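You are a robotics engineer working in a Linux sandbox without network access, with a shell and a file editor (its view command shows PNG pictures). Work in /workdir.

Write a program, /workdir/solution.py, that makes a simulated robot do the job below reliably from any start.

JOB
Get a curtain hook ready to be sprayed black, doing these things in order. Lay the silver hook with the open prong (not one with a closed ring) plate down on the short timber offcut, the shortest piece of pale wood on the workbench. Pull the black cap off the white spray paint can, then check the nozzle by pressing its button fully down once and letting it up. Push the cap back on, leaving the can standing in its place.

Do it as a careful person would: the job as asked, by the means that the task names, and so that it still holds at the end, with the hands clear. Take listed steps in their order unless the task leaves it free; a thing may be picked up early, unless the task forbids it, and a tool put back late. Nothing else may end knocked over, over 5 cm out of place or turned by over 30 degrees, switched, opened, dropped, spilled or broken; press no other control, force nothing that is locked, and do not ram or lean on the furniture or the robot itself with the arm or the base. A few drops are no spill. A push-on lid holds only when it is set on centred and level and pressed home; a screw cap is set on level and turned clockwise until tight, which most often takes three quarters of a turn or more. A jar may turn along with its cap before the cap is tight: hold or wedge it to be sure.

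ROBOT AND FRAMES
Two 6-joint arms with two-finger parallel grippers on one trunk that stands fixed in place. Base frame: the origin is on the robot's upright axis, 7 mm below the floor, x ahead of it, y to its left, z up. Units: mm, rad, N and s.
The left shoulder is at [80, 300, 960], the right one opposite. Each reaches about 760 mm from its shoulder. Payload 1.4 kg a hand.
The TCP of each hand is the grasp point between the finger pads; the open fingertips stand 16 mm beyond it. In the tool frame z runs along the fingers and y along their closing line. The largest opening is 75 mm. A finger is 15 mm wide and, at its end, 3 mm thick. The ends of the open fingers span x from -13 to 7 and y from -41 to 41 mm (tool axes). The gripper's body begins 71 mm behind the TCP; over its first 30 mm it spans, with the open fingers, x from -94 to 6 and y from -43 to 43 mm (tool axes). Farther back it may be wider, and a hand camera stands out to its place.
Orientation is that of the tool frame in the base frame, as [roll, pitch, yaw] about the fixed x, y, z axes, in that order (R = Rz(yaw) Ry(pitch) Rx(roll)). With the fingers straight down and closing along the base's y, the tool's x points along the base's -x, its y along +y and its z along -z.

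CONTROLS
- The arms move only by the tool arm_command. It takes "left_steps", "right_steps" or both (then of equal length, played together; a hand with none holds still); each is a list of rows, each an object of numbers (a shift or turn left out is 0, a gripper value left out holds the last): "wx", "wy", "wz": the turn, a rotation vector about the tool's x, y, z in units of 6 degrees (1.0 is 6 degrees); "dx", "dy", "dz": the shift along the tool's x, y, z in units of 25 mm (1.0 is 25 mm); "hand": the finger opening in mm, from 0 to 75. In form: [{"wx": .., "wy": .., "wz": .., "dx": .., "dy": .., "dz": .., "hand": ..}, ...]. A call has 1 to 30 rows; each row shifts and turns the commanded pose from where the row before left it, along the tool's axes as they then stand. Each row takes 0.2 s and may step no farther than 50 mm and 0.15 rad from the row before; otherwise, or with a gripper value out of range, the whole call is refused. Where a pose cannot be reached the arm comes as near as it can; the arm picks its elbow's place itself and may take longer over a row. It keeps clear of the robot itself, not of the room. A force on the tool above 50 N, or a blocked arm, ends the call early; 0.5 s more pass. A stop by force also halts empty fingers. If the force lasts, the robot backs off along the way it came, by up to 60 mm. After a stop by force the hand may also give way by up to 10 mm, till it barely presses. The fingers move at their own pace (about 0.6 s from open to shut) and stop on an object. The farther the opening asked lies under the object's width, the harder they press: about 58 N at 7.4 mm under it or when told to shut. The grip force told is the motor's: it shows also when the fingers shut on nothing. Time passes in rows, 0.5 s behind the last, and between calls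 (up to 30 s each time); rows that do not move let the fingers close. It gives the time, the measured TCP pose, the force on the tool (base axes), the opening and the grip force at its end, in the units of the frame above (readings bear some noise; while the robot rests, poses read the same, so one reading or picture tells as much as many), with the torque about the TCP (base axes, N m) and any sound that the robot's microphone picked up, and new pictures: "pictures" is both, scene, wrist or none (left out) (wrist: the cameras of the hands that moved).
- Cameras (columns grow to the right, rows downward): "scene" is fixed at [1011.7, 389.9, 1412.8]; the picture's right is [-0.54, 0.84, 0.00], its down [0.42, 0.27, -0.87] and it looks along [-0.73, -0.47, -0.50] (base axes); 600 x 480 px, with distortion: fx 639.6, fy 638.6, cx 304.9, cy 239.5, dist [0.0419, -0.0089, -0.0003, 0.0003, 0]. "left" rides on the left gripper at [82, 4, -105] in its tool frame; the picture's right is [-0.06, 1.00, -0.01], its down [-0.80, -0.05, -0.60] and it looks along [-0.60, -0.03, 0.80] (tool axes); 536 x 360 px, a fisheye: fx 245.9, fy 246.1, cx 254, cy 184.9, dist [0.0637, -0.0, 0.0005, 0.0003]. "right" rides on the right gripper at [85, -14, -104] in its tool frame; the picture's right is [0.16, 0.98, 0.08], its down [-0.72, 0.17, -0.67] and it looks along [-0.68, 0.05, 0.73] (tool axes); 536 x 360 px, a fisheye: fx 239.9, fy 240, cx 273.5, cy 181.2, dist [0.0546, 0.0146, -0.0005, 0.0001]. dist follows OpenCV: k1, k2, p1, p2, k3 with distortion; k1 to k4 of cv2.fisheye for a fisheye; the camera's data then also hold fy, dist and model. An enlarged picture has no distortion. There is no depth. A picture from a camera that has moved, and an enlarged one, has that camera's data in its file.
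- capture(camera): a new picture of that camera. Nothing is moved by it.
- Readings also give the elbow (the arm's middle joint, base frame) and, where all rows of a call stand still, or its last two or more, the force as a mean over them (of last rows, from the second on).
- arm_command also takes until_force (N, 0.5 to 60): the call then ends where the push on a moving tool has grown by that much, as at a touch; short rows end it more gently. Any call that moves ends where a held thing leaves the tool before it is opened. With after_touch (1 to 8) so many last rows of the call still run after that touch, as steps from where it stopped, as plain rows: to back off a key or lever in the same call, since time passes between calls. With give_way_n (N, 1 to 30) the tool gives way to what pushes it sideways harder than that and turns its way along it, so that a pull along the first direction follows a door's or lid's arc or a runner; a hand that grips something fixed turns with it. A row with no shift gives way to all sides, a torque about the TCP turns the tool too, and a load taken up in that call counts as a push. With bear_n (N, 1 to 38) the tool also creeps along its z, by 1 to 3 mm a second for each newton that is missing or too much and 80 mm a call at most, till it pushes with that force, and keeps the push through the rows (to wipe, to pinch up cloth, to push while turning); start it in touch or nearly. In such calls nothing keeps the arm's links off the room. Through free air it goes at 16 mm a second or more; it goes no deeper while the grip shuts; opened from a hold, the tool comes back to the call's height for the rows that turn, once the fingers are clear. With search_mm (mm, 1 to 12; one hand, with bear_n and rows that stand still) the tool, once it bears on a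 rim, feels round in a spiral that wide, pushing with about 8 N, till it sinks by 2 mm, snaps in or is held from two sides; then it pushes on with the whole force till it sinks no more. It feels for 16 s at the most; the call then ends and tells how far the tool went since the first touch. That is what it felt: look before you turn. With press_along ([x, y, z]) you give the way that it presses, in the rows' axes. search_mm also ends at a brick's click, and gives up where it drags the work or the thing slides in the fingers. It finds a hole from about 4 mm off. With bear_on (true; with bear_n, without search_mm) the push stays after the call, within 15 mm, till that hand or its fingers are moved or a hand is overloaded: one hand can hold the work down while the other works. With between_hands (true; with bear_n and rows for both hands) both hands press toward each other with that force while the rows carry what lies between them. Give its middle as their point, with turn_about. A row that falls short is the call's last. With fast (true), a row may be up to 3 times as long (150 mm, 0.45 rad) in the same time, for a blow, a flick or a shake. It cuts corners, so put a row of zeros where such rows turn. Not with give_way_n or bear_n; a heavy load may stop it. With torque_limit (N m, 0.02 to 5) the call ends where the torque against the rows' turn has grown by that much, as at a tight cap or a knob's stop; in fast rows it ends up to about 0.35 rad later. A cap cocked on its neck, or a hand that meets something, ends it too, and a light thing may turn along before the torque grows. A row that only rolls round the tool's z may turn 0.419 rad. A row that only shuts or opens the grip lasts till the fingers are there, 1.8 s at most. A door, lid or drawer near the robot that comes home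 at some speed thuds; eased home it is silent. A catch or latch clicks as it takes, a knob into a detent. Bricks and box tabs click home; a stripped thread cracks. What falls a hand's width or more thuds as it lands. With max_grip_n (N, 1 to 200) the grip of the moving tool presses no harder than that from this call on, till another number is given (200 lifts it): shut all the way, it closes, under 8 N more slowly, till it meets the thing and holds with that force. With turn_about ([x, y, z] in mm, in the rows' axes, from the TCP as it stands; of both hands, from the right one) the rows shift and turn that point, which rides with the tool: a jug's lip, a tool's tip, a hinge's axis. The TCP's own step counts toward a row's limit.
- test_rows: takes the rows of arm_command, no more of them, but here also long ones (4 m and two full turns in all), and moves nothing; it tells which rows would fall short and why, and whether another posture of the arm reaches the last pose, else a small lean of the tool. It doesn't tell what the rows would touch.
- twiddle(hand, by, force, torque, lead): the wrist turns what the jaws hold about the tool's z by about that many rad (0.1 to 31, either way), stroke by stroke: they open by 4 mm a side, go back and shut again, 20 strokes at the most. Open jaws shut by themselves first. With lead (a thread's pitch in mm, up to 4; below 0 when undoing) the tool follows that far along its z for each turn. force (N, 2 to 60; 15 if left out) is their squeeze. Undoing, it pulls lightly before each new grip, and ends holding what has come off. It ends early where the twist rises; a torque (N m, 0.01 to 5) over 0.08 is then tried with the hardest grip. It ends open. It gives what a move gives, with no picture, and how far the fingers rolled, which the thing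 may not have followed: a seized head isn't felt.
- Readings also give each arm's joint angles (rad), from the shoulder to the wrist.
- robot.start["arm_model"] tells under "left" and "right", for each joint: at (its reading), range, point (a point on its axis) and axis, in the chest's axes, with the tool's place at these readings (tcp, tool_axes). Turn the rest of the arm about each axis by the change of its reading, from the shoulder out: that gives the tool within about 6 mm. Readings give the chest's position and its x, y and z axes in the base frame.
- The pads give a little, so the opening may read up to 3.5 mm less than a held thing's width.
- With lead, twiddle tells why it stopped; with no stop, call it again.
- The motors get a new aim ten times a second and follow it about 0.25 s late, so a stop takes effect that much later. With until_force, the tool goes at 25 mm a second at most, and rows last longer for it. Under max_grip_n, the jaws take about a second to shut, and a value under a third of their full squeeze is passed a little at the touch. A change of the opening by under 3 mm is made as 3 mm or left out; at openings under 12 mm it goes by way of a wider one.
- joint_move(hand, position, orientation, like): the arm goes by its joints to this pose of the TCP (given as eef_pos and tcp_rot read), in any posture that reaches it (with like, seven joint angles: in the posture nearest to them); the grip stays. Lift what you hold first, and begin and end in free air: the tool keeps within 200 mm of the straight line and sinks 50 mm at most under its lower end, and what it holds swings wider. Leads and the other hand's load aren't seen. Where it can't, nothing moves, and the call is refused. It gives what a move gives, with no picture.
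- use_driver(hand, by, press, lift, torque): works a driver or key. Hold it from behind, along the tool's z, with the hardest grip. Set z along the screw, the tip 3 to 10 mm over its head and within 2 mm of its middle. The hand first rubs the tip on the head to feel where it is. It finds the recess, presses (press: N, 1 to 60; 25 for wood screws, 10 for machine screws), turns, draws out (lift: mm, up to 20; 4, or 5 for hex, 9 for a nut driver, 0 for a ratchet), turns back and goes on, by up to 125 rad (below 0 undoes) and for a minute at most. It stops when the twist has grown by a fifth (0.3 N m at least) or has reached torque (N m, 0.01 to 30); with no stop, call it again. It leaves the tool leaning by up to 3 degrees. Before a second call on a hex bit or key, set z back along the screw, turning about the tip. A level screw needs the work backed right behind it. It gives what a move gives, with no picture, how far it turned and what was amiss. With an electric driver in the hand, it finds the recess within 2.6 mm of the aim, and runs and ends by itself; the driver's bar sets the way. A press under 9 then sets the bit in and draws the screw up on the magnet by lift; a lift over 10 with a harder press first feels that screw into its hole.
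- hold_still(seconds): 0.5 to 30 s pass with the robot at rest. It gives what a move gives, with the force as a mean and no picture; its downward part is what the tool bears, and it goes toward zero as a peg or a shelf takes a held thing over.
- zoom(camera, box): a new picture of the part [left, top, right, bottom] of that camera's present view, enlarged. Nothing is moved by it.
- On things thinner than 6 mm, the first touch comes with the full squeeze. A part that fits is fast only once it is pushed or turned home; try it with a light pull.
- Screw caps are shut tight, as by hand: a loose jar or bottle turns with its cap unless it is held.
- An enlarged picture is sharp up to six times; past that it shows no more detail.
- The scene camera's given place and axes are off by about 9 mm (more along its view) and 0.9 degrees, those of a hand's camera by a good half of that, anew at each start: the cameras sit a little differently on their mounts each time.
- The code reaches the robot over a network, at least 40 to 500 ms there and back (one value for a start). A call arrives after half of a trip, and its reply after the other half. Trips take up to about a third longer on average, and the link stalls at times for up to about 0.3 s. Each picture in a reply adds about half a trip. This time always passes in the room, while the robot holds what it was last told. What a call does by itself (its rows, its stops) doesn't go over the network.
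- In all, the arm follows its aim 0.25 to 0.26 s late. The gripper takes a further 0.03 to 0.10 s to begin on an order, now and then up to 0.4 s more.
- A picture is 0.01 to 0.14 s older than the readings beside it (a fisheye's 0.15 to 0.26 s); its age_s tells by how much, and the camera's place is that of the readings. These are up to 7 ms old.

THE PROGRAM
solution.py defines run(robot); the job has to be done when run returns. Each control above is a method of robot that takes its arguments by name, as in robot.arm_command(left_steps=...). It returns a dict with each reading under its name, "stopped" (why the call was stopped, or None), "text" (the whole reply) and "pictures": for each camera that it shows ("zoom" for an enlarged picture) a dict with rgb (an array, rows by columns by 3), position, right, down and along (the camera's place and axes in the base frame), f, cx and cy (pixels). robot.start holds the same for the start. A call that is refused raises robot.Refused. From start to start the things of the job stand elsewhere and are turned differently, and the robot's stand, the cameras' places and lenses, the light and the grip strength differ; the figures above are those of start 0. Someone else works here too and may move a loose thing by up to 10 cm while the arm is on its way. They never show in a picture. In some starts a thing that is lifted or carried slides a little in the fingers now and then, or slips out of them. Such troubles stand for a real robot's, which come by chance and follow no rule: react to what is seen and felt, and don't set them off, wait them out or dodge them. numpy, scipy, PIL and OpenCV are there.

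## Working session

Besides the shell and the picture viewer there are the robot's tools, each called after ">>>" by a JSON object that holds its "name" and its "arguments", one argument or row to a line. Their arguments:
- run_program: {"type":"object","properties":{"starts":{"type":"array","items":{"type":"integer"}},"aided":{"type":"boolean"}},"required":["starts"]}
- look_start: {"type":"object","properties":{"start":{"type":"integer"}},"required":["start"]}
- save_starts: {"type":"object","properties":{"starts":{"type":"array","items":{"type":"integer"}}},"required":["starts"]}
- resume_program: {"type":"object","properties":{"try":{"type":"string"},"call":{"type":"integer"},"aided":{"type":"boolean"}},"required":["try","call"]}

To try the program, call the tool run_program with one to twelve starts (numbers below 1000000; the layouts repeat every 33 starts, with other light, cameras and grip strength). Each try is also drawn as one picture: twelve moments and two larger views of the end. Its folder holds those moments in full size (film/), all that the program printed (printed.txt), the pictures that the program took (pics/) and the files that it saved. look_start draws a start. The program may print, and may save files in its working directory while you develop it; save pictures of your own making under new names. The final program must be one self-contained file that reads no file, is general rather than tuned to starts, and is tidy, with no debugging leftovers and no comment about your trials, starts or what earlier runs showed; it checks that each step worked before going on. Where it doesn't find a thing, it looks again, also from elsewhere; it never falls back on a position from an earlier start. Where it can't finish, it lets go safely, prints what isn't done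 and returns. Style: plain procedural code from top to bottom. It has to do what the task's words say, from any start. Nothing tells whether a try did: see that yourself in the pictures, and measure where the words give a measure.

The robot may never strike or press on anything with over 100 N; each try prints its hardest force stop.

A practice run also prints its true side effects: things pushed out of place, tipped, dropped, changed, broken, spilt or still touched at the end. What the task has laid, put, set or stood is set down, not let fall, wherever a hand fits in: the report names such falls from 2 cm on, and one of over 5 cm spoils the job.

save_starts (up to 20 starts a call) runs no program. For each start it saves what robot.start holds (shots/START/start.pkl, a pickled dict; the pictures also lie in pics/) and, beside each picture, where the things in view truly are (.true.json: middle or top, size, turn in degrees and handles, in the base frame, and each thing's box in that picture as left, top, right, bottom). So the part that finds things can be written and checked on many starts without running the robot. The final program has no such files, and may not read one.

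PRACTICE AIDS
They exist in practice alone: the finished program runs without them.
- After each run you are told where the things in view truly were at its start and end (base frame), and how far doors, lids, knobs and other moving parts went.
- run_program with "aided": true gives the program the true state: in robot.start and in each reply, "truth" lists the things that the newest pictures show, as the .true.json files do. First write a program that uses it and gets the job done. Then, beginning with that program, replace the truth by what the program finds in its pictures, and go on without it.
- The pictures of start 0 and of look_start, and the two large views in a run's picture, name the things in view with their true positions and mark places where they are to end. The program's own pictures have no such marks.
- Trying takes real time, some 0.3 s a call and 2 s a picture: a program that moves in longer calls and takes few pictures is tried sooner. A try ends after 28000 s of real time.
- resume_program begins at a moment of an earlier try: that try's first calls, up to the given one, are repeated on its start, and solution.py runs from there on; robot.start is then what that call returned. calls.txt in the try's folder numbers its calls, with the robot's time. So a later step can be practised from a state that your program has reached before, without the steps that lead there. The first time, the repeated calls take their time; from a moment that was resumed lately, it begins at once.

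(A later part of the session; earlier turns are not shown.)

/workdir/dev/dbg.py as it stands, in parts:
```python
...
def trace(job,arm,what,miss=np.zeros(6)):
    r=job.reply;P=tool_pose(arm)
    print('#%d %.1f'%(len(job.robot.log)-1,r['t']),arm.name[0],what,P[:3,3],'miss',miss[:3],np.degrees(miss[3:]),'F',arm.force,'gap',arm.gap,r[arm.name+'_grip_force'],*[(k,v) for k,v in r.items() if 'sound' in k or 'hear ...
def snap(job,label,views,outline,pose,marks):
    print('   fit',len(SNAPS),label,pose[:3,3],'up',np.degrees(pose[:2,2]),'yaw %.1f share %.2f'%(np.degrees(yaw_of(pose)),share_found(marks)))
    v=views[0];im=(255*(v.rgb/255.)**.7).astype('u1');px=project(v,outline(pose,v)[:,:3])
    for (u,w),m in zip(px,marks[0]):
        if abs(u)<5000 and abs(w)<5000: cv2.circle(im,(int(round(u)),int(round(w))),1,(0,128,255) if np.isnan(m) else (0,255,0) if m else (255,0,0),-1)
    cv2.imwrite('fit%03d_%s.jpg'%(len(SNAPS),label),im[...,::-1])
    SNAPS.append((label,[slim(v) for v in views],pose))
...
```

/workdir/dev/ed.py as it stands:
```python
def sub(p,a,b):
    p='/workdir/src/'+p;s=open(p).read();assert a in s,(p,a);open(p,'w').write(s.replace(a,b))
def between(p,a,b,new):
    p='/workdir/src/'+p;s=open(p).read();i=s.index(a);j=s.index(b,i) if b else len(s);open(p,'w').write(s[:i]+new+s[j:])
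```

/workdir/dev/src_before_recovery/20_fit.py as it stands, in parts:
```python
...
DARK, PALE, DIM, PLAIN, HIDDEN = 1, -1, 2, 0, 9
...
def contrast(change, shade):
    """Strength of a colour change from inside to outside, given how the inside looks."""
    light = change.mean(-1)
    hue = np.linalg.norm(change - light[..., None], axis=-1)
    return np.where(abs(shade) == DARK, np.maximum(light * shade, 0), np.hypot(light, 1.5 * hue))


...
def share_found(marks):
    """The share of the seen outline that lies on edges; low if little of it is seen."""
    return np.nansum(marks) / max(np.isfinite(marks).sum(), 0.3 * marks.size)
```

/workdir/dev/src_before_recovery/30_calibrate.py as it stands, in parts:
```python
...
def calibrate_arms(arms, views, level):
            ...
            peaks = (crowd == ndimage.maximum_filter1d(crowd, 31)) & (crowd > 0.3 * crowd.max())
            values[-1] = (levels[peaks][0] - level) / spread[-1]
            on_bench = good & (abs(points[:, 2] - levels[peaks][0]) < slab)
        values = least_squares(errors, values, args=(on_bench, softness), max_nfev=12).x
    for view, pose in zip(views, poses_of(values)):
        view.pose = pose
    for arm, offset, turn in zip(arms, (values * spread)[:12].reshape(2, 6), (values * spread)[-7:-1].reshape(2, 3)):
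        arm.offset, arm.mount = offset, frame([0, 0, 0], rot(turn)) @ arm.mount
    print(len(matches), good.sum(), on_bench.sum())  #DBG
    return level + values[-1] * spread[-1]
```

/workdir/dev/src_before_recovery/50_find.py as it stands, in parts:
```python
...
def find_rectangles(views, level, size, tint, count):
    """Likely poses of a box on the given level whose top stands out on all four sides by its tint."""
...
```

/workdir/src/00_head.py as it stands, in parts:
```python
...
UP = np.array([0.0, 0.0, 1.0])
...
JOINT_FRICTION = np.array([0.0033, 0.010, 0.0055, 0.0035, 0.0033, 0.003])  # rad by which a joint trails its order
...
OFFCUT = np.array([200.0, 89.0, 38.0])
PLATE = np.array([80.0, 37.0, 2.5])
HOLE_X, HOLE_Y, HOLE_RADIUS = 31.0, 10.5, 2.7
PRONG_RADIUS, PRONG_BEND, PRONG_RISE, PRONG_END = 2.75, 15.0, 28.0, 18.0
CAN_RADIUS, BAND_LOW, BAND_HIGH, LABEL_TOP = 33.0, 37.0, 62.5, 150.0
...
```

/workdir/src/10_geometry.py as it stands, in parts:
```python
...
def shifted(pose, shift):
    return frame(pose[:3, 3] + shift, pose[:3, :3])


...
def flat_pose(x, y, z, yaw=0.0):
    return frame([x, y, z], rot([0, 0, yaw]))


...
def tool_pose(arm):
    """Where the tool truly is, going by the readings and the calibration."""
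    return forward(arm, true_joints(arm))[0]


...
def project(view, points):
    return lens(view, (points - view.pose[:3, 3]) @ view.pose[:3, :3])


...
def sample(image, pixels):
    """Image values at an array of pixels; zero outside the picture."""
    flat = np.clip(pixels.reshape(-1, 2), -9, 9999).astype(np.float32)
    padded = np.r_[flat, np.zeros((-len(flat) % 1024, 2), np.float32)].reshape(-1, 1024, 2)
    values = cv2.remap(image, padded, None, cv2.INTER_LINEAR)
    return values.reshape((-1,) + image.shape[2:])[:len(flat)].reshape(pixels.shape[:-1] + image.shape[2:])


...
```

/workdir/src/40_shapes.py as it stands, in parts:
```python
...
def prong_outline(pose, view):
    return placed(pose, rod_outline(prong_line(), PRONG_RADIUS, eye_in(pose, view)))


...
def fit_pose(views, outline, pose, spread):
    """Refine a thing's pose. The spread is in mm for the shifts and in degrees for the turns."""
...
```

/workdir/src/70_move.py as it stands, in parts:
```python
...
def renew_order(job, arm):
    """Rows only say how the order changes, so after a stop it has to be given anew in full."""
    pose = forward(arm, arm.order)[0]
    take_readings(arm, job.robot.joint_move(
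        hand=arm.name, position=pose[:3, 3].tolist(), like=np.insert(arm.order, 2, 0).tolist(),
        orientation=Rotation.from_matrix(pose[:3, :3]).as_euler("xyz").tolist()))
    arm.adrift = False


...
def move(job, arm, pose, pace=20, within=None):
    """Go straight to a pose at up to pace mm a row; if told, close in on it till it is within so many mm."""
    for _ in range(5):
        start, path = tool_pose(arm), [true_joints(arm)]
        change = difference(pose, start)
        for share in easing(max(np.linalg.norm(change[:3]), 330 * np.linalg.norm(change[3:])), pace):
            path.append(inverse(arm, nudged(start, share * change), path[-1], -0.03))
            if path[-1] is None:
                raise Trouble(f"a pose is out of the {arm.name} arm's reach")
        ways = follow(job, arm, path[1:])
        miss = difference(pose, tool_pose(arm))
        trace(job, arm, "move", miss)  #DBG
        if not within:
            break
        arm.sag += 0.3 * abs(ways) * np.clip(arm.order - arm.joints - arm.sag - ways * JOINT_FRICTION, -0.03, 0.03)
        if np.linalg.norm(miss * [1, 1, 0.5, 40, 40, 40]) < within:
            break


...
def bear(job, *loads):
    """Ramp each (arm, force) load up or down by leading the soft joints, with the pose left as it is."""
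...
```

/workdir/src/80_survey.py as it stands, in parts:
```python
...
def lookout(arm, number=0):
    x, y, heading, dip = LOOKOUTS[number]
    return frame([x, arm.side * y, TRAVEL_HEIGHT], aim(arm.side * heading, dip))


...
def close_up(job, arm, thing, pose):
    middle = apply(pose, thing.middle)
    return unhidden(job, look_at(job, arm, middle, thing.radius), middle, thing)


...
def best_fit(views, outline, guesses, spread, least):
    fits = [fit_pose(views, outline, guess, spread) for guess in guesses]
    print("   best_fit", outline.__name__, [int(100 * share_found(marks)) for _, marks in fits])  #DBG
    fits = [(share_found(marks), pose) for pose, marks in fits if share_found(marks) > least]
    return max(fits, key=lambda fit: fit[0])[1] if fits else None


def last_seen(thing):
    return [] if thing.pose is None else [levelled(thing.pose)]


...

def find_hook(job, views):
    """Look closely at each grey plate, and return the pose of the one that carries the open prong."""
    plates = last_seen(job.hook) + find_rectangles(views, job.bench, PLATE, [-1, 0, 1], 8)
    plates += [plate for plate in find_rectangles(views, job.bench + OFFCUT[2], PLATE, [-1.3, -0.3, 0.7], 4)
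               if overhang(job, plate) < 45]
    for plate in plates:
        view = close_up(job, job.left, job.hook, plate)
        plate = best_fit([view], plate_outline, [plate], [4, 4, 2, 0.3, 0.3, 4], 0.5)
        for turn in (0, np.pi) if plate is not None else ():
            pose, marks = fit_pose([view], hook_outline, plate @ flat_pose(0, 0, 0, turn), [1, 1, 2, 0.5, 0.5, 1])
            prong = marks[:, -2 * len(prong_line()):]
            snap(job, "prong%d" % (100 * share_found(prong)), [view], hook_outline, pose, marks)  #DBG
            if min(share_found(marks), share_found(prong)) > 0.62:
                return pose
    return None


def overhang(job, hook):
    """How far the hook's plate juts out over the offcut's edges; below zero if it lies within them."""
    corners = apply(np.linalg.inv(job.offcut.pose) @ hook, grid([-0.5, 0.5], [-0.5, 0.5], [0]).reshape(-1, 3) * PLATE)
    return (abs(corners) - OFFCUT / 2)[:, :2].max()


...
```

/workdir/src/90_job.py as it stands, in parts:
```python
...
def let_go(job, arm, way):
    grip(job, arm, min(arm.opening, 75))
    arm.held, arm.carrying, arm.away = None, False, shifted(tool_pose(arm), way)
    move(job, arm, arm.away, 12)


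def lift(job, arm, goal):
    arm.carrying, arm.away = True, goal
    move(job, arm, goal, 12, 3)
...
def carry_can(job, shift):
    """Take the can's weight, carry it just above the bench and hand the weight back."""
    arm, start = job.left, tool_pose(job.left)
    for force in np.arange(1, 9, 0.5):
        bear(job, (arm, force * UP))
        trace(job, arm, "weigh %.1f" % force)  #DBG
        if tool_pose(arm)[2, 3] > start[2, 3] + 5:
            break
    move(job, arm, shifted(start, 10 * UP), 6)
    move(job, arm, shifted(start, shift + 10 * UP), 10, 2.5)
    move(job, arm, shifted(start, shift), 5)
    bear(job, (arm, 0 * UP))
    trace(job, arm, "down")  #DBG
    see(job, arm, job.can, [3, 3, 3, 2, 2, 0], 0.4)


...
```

```bash
cd /workdir/dev && python3 - <<'E'
from ed import *
sub('00_head.py','2.75, 15.0, 28.0, 18.0','2.7, 15.0, 28.0, 18.0')
sub('70_move.py','''        arm.sag += 0.3 * abs(ways) * np.clip(arm.order - arm.joints - arm.sag - ways * JOINT_FRICTION, -0.03, 0.03)
''','''        lead = arm.push if arm.push.any() else arm.sag
        lead += 0.3 * abs(ways) * np.clip(arm.order - arm.joints - arm.sag - arm.push - ways * JOINT_FRICTION, -0.03, 0.03)
''')
between('80_survey.py','def find_hook','def overhang','''def rate_hook(job, view, guess):
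    """Fit the hook, and rate how well edges run along both flanks of its prong (0 to 2)."""
    pose, marks = fit_pose([view], hook_outline, guess, [1, 1, 2, 0.5, 0.5, 1])
    flanks = prong_outline(pose, view)[:, None]
    colour = sample(view.log, project(view, flanks[..., :3] + np.linspace(-2, 2.5, 10)[:, None] * flanks[..., 6:9]))
    edges = contrast(colour[:, 3:] - colour[:, :-3], PLAIN).max(1).reshape(2, -1).min(0)
    rating = np.tanh(edges / 0.1).mean() + share_found(marks[:, -len(flanks):])
    snap(job, "prong%d" % (100 * rating), [view], hook_outline, pose, marks)  #DBG
    return rating, pose


def find_hook(job, views):
    """Look closely at each grey plate, and return the pose of the one that carries the open prong."""
    guesses = last_seen(job.hook) + find_rectangles(views, job.bench, PLATE, [-1, 0, 1], 8)
    guesses += [guess for guess in find_rectangles(views, job.bench + OFFCUT[2], PLATE, [-1.3, -0.3, 0.7], 4)
                if overhang(job, guess) < 45]
    for number in (3, 1, 2):
        move(job, job.left, shifted(lookout(job.left, number), job.aside), 40)
        best = (1.25, None)
        for guess in guesses:
            view = close_up(job, job.left, job.hook, guess)
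            plate = best_fit([view], plate_outline, [guess], [4, 4, 2, 0.3, 0.3, 4], 0.55)
            for turn in (0, np.pi) if plate is not None else ():
                best = max(best, rate_hook(job, view, plate @ flat_pose(0, 0, 0, turn)), key=lambda rated: rated[0])
            if best[0] > 1.5:
                break
        if best[1] is not None:
            return best[1]
    return None


''')
between('90_job.py','    for force in np.arange(1, 9, 0.5):','    bear(job, (arm, 0 * UP))\n    trace(job, arm, "down")','''    for force in np.arange(2, 16, 0.75):
        bear(job, (arm, force * UP))
        trace(job, arm, "weigh %.1f" % force)  #DBG
        if tool_pose(arm)[2, 3] > start[2, 3] + 3 + force / 2:
            break
    print("weighed", force)  #DBG
    move(job, arm, shifted(start, 15 * UP), 6, 3)
    move(job, arm, shifted(start, shift + 15 * UP), 10, 3)
    move(job, arm, shifted(start, shift), 5)
''')
sub('90_job.py','''    move(job, arm, arm.away, 12)


def lift''','''    move(job, arm, arm.away, 12)
    arm.adrift = True


def lift''')
sub('70_move.py','so after a stop it has to be given anew in full','so after a stop or a release it is given anew in full')
sub('90_job.py','''    bear(job, (arm, 0 * UP))
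    move(job, arm, away, 12)
''','''    print("pressed %.1f at %.0f of %.0f" % (depth, force, most))  #DBG
    bear(job, (arm, 0 * UP))
    move(job, arm, away, 12)
''')
E
cd .. && grep -n "print" src/30_calibrate.py; sed -i 's/print(len/print("  ", len/' src/30_calibrate.py; dev/build.sh
```

```text
105:    print(len(matches), good.sum(), on_bench.sum())  #DBG
```

>>> {"name": "run_program", "arguments": {
  "starts": [9,16,20,27,28,26],
  "aided": true
}}

```text
start 9: the program ran to its end; ended at 592 s after 277 calls; force stops 0; side effects: none; picture: runs/025_start9/film.png
truly, at the start (base frame, mm): open hook middle [435.0, 320.0, 825.0], turned 56.0 degrees; timber offcut middle [469.0, 102.0, 821.0], turned 32.0 degrees; spray paint can middle [560.0, -69.0, 892.0], turned -60.0 degrees; glue bottle middle [640.0, -277.0, 890.0], turned 167.0 degrees; ring hook middle [635.0, 278.0, 812.0], turned -82.0 degrees; hook ring middle [657.0, 281.0, 808.0], turned to -7.0 degrees (shut -7.0, open 187.0); ring hook middle [637.0, 185.0, 812.0], turned -84.0 degrees; hook ring middle [659.0, 188.0, 808.0], turned to -7.0 degrees (shut -7.0, open 187.0); spray can cap middle [560.0, -69.0, 985.0], turned -60.0 degrees; wood screw middle [595.0, 81.0, 805.0], turned 49.0 degrees; long driver bit middle [686.0, -196.0, 850.0], turned -134.0 degrees; pilot bit middle [714.0, -167.0, 860.0], turned -134.0 degrees; wood screw middle [695.0, 136.0, 805.0], turned 160.0 degrees; bit block middle [714.0, -167.0, 819.0], turned -134.0 degrees; ring hook middle [739.0, 306.0, 812.0], turned -34.0 degrees; hook ring middle [752.0, 325.0, 808.0], turned to -7.0 degrees (shut -7.0, open 187.0)
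truly, at the end (base frame, mm): open hook middle [466.0, 100.0, 863.0], turned 32.0 degrees; timber offcut middle [469.0, 102.0, 821.0], turned 32.0 degrees; spray paint can middle [560.0, -68.0, 892.0], turned -60.0 degrees; spray can cap middle [560.0, -68.0, 985.0], turned -34.0 degrees; glue bottle middle [640.0, -277.0, 890.0], turned 167.0 degrees; wood screw middle [595.0, 81.0, 805.0], turned 49.0 degrees; ring hook middle [637.0, 185.0, 812.0], turned -84.0 degrees; ring hook middle [635.0, 278.0, 812.0], turned -82.0 degrees; hook ring middle [659.0, 188.0, 808.0], turned to -7.0 degrees (shut -7.0, open 187.0); blue drill speed switch middle [714.0, 2.0, 1078.0], slid to 0.0 (shut 0.0, open 13.0); blue cordless drill middle [707.0, 1.0, 969.0], turned -80.0 degrees; long driver bit middle [686.0, -196.0, 850.0], turned -134.0 degrees; hook ring middle [657.0, 281.0, 808.0], turned to -7.0 degrees (shut -7.0, open 187.0); blue drill direction switch middle [722.0, -1.0, 1000.0], slid to 5.0 (shut -5.0, open 5.0); pilot bit middle [714.0, -167.0, 860.0], turned -134.0 degrees
truly, parts that move: hook ring turns from -7 (shut) to 187 (open) degrees: -7 at the start, -7 to -7 on the way, -7 at the end; hook ring turns from -7 (shut) to 187 (open) degrees: -7 at the start, -7 to -7 on the way, -7 at the end; hook ring turns from -7 (shut) to 187 (open) degrees: -7 at the start, -7 to -7 on the way, -7 at the end; hook ring turns from -7 (shut) to 187 (open) degrees: -7 at the start, -7 to -7 on the way, -7 at the end; blue drill speed switch slides from 0 (shut) to 13 (open) mm: 0 at the start, 0 to 0 on the way, 0 at the end; blue drill direction switch slides from -5 (shut) to 5 (open) mm: 5 at the start, 5 to 5 on the way, 5 at the end; blue drill trigger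 slides from 0 (shut) to 9 (open) mm: -0 at the start, -0 to -0 on the way, -0 at the end; hook ring turns from -7 (shut) to 187 (open) degrees: -7 at the start, -7 to -7 on the way, -7 at the end
shift can [-97.    7.3   0. ]
weighed 5.0
popped at 3.0 pop most 22
pressed 4.0 at 28 of 38
snapped at 27 of 37
weighed 4.25
The hook lies on the offcut; the can is tested and capped again.
cpu 48 calls 278

start 16: the program ran to its end; ended at 540 s after 238 calls; force stops 0; side effects: none; picture: runs/025_start16/film.png
truly, at the start (base frame, mm): open hook middle [514.0, 138.0, 814.0], turned -119.0 degrees; timber offcut middle [461.0, -32.0, 810.0], turned -172.0 degrees; spray paint can middle [426.0, -225.0, 880.0], turned -123.0 degrees; spray can cap middle [426.0, -225.0, 974.0], turned -123.0 degrees; glue bottle middle [532.0, -448.0, 878.0], turned 170.0 degrees; pilot bit middle [664.0, -268.0, 848.0], turned -75.0 degrees; bit block middle [664.0, -268.0, 808.0], turned -75.0 degrees; long driver bit middle [674.0, -307.0, 838.0], turned -75.0 degrees; drill battery middle [686.0, -126.0, 821.0], turned -87.0 degrees; drill battery middle [730.0, -437.0, 821.0], turned -70.0 degrees; blue cordless drill middle [696.0, -126.0, 958.0], turned -87.0 degrees; wood screw middle [595.0, -31.0, 794.0], turned 6.0 degrees; blue drill lamp switch middle [727.0, -118.0, 872.0], slid to 0.0 (shut 0.0, open 13.0); blue drill direction switch middle [711.0, -130.0, 988.0], slid to 5.0 (shut -5.0, open 5.0); ring hook middle [657.0, 155.0, 801.0], turned -41.0 degrees; hook ring middle [671.0, 171.0, 797.0], turned to -7.0 degrees (shut -7.0, open 187.0)
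truly, at the end (base frame, mm): open hook middle [459.0, -30.0, 852.0], turned -172.0 degrees; timber offcut middle [461.0, -32.0, 810.0], turned -172.0 degrees; spray paint can middle [426.0, -226.0, 880.0], turned -123.0 degrees; spray button middle [426.0, -226.0, 980.0], slid to -0.0 (shut 0.0, open 4.0); spray can cap middle [426.0, -226.0, 974.0], turned -106.0 degrees; blue drill speed switch middle [704.0, -126.0, 1067.0], slid to 0.0 (shut 0.0, open 13.0); blue cordless drill middle [696.0, -126.0, 958.0], turned -87.0 degrees; blue drill direction switch middle [711.0, -130.0, 988.0], slid to 5.0 (shut -5.0, open 5.0); glue bottle middle [532.0, -448.0, 878.0], turned 170.0 degrees; blue drill trigger middle [733.0, -124.0, 966.0], slid to -0.0 (shut 0.0, open 9.0); pilot bit middle [664.0, -268.0, 848.0], turned -75.0 degrees; wood screw middle [595.0, -31.0, 794.0], turned 6.0 degrees; bit block middle [664.0, -268.0, 808.0], turned -75.0 degrees; long driver bit middle [674.0, -307.0, 838.0], turned -75.0 degrees; drill battery middle [686.0, -126.0, 821.0], turned -87.0 degrees; blue drill lamp switch middle [727.0, -118.0, 872.0], slid to 0.0 (shut 0.0, open 13.0)
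truly, parts that move: blue drill lamp switch slides from 0 (shut) to 13 (open) mm: 0 at the start, 0 to 0 on the way, 0 at the end; blue drill direction switch slides from -5 (shut) to 5 (open) mm: 5 at the start, 5 to 5 on the way, 5 at the end; hook ring turns from -7 (shut) to 187 (open) degrees: -7 at the start, -7 to -7 on the way, -7 at the end; blue drill trigger slides from 0 (shut) to 9 (open) mm: -0 at the start, -0 to -0 on the way, -0 at the end; blue drill speed switch slides from 0 (shut) to 13 (open) mm: 0 at the start, 0 to 0 on the way, 0 at the end; blue drill clutch collar turns from 0 (shut) to 300 (open) degrees: 120 at the start, 120 to 120 on the way, 120 at the end; hook ring turns from -7 (shut) to 187 (open) degrees: -7 at the start, -7 to -7 on the way, -7 at the end; hook ring turns from -7 (shut) to 187 (open) degrees: -7 at the start, -7 to -7 on the way, -7 at the end
popped at 16.5 pop most 19
Trouble: the left arm has no clear way to go.
pressed 3.8 at 28 of 42
snapped at 30 of 42
The hook lies on the offcut; the can is tested and capped again.
cpu 55 calls 239

start 20: the program ran to its end; ended at 603 s after 258 calls; force stops 0; side effects: none; picture: runs/025_start20/film.png
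truly, at the start (base frame, mm): open hook middle [513.0, 267.0, 823.0], turned -122.0 degrees; timber offcut middle [498.0, 43.0, 818.0], turned -175.0 degrees; spray paint can middle [413.0, -103.0, 889.0], turned -91.0 degrees; pilot bit middle [607.0, -254.0, 857.0], turned -73.0 degrees; spray can cap middle [413.0, -103.0, 982.0], turned -91.0 degrees; bit block middle [607.0, -254.0, 816.0], turned -73.0 degrees; long driver bit middle [618.0, -292.0, 847.0], turned -73.0 degrees; glue bottle middle [556.0, -120.0, 887.0], turned 105.0 degrees; ring hook middle [660.0, 201.0, 810.0], turned -84.0 degrees; hook ring middle [682.0, 203.0, 805.0], turned to -7.0 degrees (shut -7.0, open 187.0); ring hook middle [673.0, 97.0, 810.0], turned -162.0 degrees; drill battery middle [755.0, -371.0, 829.0], turned -62.0 degrees; drill battery middle [697.0, -85.0, 829.0], turned -86.0 degrees; hook ring middle [680.0, 76.0, 805.0], turned to -7.0 degrees (shut -7.0, open 187.0); wood screw middle [639.0, -6.0, 803.0], turned 14.0 degrees; blue cordless drill middle [707.0, -84.0, 966.0], turned -86.0 degrees
truly, at the end (base frame, mm): open hook middle [530.0, 45.0, 861.0], turned -175.0 degrees; timber offcut middle [498.0, 43.0, 818.0], turned -175.0 degrees; spray paint can middle [415.0, -103.0, 889.0], turned -90.0 degrees; spray can cap middle [415.0, -103.0, 982.0], turned -54.0 degrees; glue bottle middle [556.0, -120.0, 887.0], turned 105.0 degrees; pilot bit middle [607.0, -254.0, 857.0], turned -73.0 degrees; bit block middle [607.0, -254.0, 816.0], turned -73.0 degrees; long driver bit middle [618.0, -292.0, 847.0], turned -73.0 degrees; blue drill speed switch middle [715.0, -83.0, 1075.0], slid to 0.0 (shut 0.0, open 13.0); blue cordless drill middle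 [707.0, -84.0, 966.0], turned -86.0 degrees; blue drill direction switch middle [722.0, -88.0, 997.0], slid to 5.0 (shut -5.0, open 5.0); ring hook middle [660.0, 201.0, 810.0], turned -84.0 degrees; drill battery middle [697.0, -85.0, 829.0], turned -86.0 degrees; wood screw middle [639.0, -6.0, 803.0], turned 14.0 degrees; hook ring middle [682.0, 203.0, 805.0], turned to -7.0 degrees (shut -7.0, open 187.0)
truly, parts that move: hook ring turns from -7 (shut) to 187 (open) degrees: -7 at the start, -7 to -7 on the way, -7 at the end; hook ring turns from -7 (shut) to 187 (open) degrees: -7 at the start, -7 to -7 on the way, -7 at the end; hook ring turns from -7 (shut) to 187 (open) degrees: -7 at the start, -7 to -7 on the way, -7 at the end; blue drill direction switch slides from -5 (shut) to 5 (open) mm: 5 at the start, 5 to 5 on the way, 5 at the end; blue drill lamp switch slides from 0 (shut) to 13 (open) mm: 0 at the start, 0 to 0 on the way, 0 at the end; blue drill speed switch slides from 0 (shut) to 13 (open) mm: 0 at the start, 0 to 0 on the way, 0 at the end; blue drill trigger slides from 0 (shut) to 9 (open) mm: -0 at the start, -0 to -0 on the way, -0 at the end; hook ring turns from -7 (shut) to 187 (open) degrees: -7 at the start, -7 to -7 on the way, -7 at the end
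STOP est position: [0.0, -0.0, 960.0] | chest axes: [[1.0, 0.0, 0.0], [0.0, 1.0, 0.0], [0.0, 0.0, 1.0]] | stopped in row 10 (left hand): the held thing left the tool; the commanded pose is now the measured one
Trouble: an arm stopped: stopped in row 10 (left hand): the held thing left the tool; the commanded pose is now the measured one.
wider hook
popped at 3.0 pop most 19
pressed 3.9 at 28 of 42
snapped at 24 of 39
The hook lies on the offcut; the can is tested and capped again.
cpu 58 calls 259

start 27: the program ran to its end; ended at 545 s after 247 calls; force stops 0; side effects: none; picture: runs/025_start27/film.png
truly, at the start (base frame, mm): open hook middle [435.0, 189.0, 820.0], turned -167.0 degrees; timber offcut middle [525.0, 9.0, 816.0], turned -159.0 degrees; spray paint can middle [532.0, -215.0, 886.0], turned -43.0 degrees; glue bottle middle [457.0, 374.0, 884.0], turned 158.0 degrees; spray can cap middle [532.0, -215.0, 980.0], turned -43.0 degrees; pilot bit middle [661.0, -295.0, 854.0], turned -93.0 degrees; long driver bit middle [659.0, -335.0, 844.0], turned -93.0 degrees; bit block middle [661.0, -295.0, 814.0], turned -93.0 degrees; drill battery middle [777.0, -381.0, 826.0], turned -84.0 degrees; ring hook middle [702.0, 211.0, 807.0], turned -91.0 degrees; drill battery middle [740.0, -77.0, 826.0], turned -85.0 degrees; blue cordless drill middle [751.0, -77.0, 963.0], turned -85.0 degrees; hook ring middle [725.0, 211.0, 802.0], turned to -7.0 degrees (shut -7.0, open 187.0); blue drill direction switch middle [766.0, -80.0, 994.0], slid to 5.0 (shut -5.0, open 5.0)
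truly, at the end (base frame, mm): open hook middle [526.0, 5.0, 858.0], turned -159.0 degrees; timber offcut middle [525.0, 9.0, 816.0], turned -159.0 degrees; spray paint can middle [533.0, -214.0, 886.0], turned -43.0 degrees; spray button middle [533.0, -214.0, 986.0], slid to -0.0 (shut 0.0, open 4.0); spray can cap middle [533.0, -214.0, 980.0], turned -14.0 degrees; glue bottle middle [457.0, 374.0, 884.0], turned 158.0 degrees; pilot bit middle [661.0, -295.0, 854.0], turned -93.0 degrees; long driver bit middle [659.0, -335.0, 844.0], turned -93.0 degrees; bit block middle [661.0, -295.0, 814.0], turned -93.0 degrees
truly, parts that move: hook ring turns from -7 (shut) to 187 (open) degrees: -7 at the start, -7 to -7 on the way, -7 at the end; blue drill direction switch slides from -5 (shut) to 5 (open) mm: 5 at the start, 5 to 5 on the way, 5 at the end; blue drill speed switch slides from 0 (shut) to 13 (open) mm: 0 at the start, 0 to 0 on the way, 0 at the end; blue drill trigger slides from 0 (shut) to 9 (open) mm: -0 at the start, -0 to -0 on the way, -0 at the end; hook ring turns from -7 (shut) to 187 (open) degrees: -7 at the start, -7 to -7 on the way, -7 at the end; hook ring turns from -7 (shut) to 187 (open) degrees: -7 at the start, -7 to -7 on the way, -7 at the end; hook ring turns from -7 (shut) to 187 (open) degrees: -7 at the start, -7 to -7 on the way, -7 at the end; hook ring turns from -7 (shut) to 187 (open) degrees: -7 at the start, -7 to -7 on the way, -7 at the end
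popped at 10.5 pop most 17
pressed 4.0 at 24 of 35
Trouble: the cap is not where it should be.
snapped at 12 of 34
The hook lies on the offcut; the can is tested and capped again.
cpu 54 calls 248

start 28: the program ran to its end; ended at 582 s after 257 calls; force stops 0; side effects: none; picture: runs/025_start28/film.png
truly, at the start (base frame, mm): open hook middle [412.0, 323.0, 820.0], turned 37.0 degrees; timber offcut middle [504.0, 56.0, 816.0], turned 176.0 degrees; spray paint can middle [486.0, -69.0, 887.0], turned -83.0 degrees; glue bottle middle [548.0, 481.0, 885.0], turned 136.0 degrees; spray can cap middle [486.0, -69.0, 980.0], turned -83.0 degrees; ring hook middle [673.0, 273.0, 807.0], turned -99.0 degrees; hook ring middle [695.0, 270.0, 803.0], turned to -7.0 degrees (shut -7.0, open 187.0); wood screw middle [631.0, 111.0, 800.0], turned 9.0 degrees; ring hook middle [680.0, 166.0, 807.0], turned -52.0 degrees; hook ring middle [698.0, 180.0, 803.0], turned to -7.0 degrees (shut -7.0, open 187.0); drill battery middle [749.0, -346.0, 827.0], turned -51.0 degrees; long driver bit middle [744.0, -209.0, 845.0], turned -110.0 degrees; ring hook middle [769.0, 286.0, 807.0], turned -141.0 degrees; pilot bit middle [757.0, -171.0, 855.0], turned -110.0 degrees; wood screw middle [710.0, 80.0, 800.0], turned 166.0 degrees; bit block middle [757.0, -171.0, 814.0], turned -110.0 degrees
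truly, at the end (base frame, mm): open hook middle [504.0, 54.0, 858.0], turned -5.0 degrees; timber offcut middle [504.0, 56.0, 816.0], turned 176.0 degrees; spray paint can middle [486.0, -69.0, 887.0], turned -83.0 degrees; spray can cap middle [486.0, -69.0, 980.0], turned -111.0 degrees; glue bottle middle [548.0, 481.0, 885.0], turned 136.0 degrees; ring hook middle [680.0, 166.0, 807.0], turned -52.0 degrees; ring hook middle [673.0, 273.0, 807.0], turned -99.0 degrees; hook ring middle [698.0, 180.0, 803.0], turned to -7.0 degrees (shut -7.0, open 187.0); hook ring middle [695.0, 270.0, 803.0], turned to -7.0 degrees (shut -7.0, open 187.0)
truly, parts that move: hook ring turns from -7 (shut) to 187 (open) degrees: -7 at the start, -7 to -7 on the way, -7 at the end; hook ring turns from -7 (shut) to 187 (open) degrees: -7 at the start, -7 to -7 on the way, -7 at the end; blue drill speed switch slides from 0 (shut) to 13 (open) mm: 0 at the start, 0 to 0 on the way, 0 at the end; blue drill direction switch slides from -5 (shut) to 5 (open) mm: 5 at the start, 5 to 5 on the way, 5 at the end; hook ring turns from -7 (shut) to 187 (open) degrees: -7 at the start, -7 to -7 on the way, -7 at the end; blue drill trigger slides from 0 (shut) to 9 (open) mm: -0 at the start, -0 to -0 on the way, -0 at the end; hook ring turns from -7 (shut) to 187 (open) degrees: -7 at the start, -7 to -7 on the way, -7 at the end; hook ring turns from -7 (shut) to 187 (open) degrees: -7 at the start, -7 to -7 on the way, -7 at the end
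Trouble: the hook is not where it should be.
wider can
popped at 7.5 pop most 20
pressed 4.0 at 32 of 38
snapped at 24 of 37
The hook lies on the offcut; the can is tested and capped again.
cpu 60 calls 258

start 26: the program ran to its end; ended at 536 s after 212 calls; force stops 0; side effects: none; picture: runs/025_start26/film.png
truly, at the start (base frame, mm): open hook middle [419.0, 245.0, 824.0], turned 10.0 degrees; timber offcut middle [454.0, 54.0, 820.0], turned -73.0 degrees; spray paint can middle [547.0, -135.0, 891.0], turned 78.0 degrees; glue bottle middle [456.0, -306.0, 889.0], turned 147.0 degrees; ring hook middle [658.0, 222.0, 811.0], turned -78.0 degrees; hook ring middle [680.0, 227.0, 807.0], turned to -7.0 degrees (shut -7.0, open 187.0); spray can cap middle [547.0, -135.0, 984.0], turned 78.0 degrees; wood screw middle [609.0, 74.0, 804.0], turned -19.0 degrees; ring hook middle [673.0, 122.0, 811.0], turned -114.0 degrees; hook ring middle [693.0, 113.0, 807.0], turned to -7.0 degrees (shut -7.0, open 187.0); pilot bit middle [664.0, -211.0, 859.0], turned -66.0 degrees; bit block middle [664.0, -211.0, 818.0], turned -66.0 degrees; long driver bit middle [680.0, -247.0, 849.0], turned -66.0 degrees; two-by-four middle [648.0, 592.0, 820.0], turned -85.0 degrees; wood screw middle [709.0, 65.0, 804.0], turned 149.0 degrees; ring hook middle [784.0, 238.0, 811.0], turned -88.0 degrees
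truly, at the end (base frame, mm): open hook middle [444.0, 86.0, 862.0], turned -73.0 degrees; timber offcut middle [454.0, 54.0, 820.0], turned -73.0 degrees; spray paint can middle [547.0, -135.0, 891.0], turned 78.0 degrees; spray can cap middle [547.0, -135.0, 984.0], turned 95.0 degrees; glue bottle middle [456.0, -306.0, 889.0], turned 147.0 degrees; pilot bit middle [664.0, -211.0, 859.0], turned -66.0 degrees; bit block middle [664.0, -211.0, 818.0], turned -66.0 degrees; ring hook middle [658.0, 222.0, 811.0], turned -78.0 degrees; long driver bit middle [680.0, -247.0, 849.0], turned -66.0 degrees; blue cordless drill middle [734.0, -56.0, 968.0], turned -80.0 degrees; blue drill speed switch middle [742.0, -55.0, 1077.0], slid to 0.0 (shut 0.0, open 13.0); hook ring middle [680.0, 227.0, 807.0], turned to -7.0 degrees (shut -7.0, open 187.0); ring hook middle [673.0, 122.0, 811.0], turned -114.0 degrees
truly, parts that move: hook ring turns from -7 (shut) to 187 (open) degrees: -7 at the start, -7 to -7 on the way, -7 at the end; hook ring turns from -7 (shut) to 187 (open) degrees: -7 at the start, -7 to -7 on the way, -7 at the end; blue drill speed switch slides from 0 (shut) to 13 (open) mm: 0 at the start, 0 to 0 on the way, 0 at the end; blue drill direction switch slides from -5 (shut) to 5 (open) mm: 5 at the start, 5 to 5 on the way, 5 at the end; hook ring turns from -7 (shut) to 187 (open) degrees: -7 at the start, -7 to -7 on the way, -7 at the end; hook ring turns from -7 (shut) to 187 (open) degrees: -7 at the start, -7 to -7 on the way, -7 at the end; hook ring turns from -7 (shut) to 187 (open) degrees: -7 at the start, -7 to -7 on the way, -7 at the end; blue drill clutch collar turns from 0 (shut) to 300 (open) degrees: 120 at the start,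 120 to 120 on the way, 120 at the end
popped at 10.5 pop most 23
pressed 3.9 at 24 of 31
snapped at 12 of 32
The hook lies on the offcut; the can is tested and capped again.
cpu 44 calls 213
```

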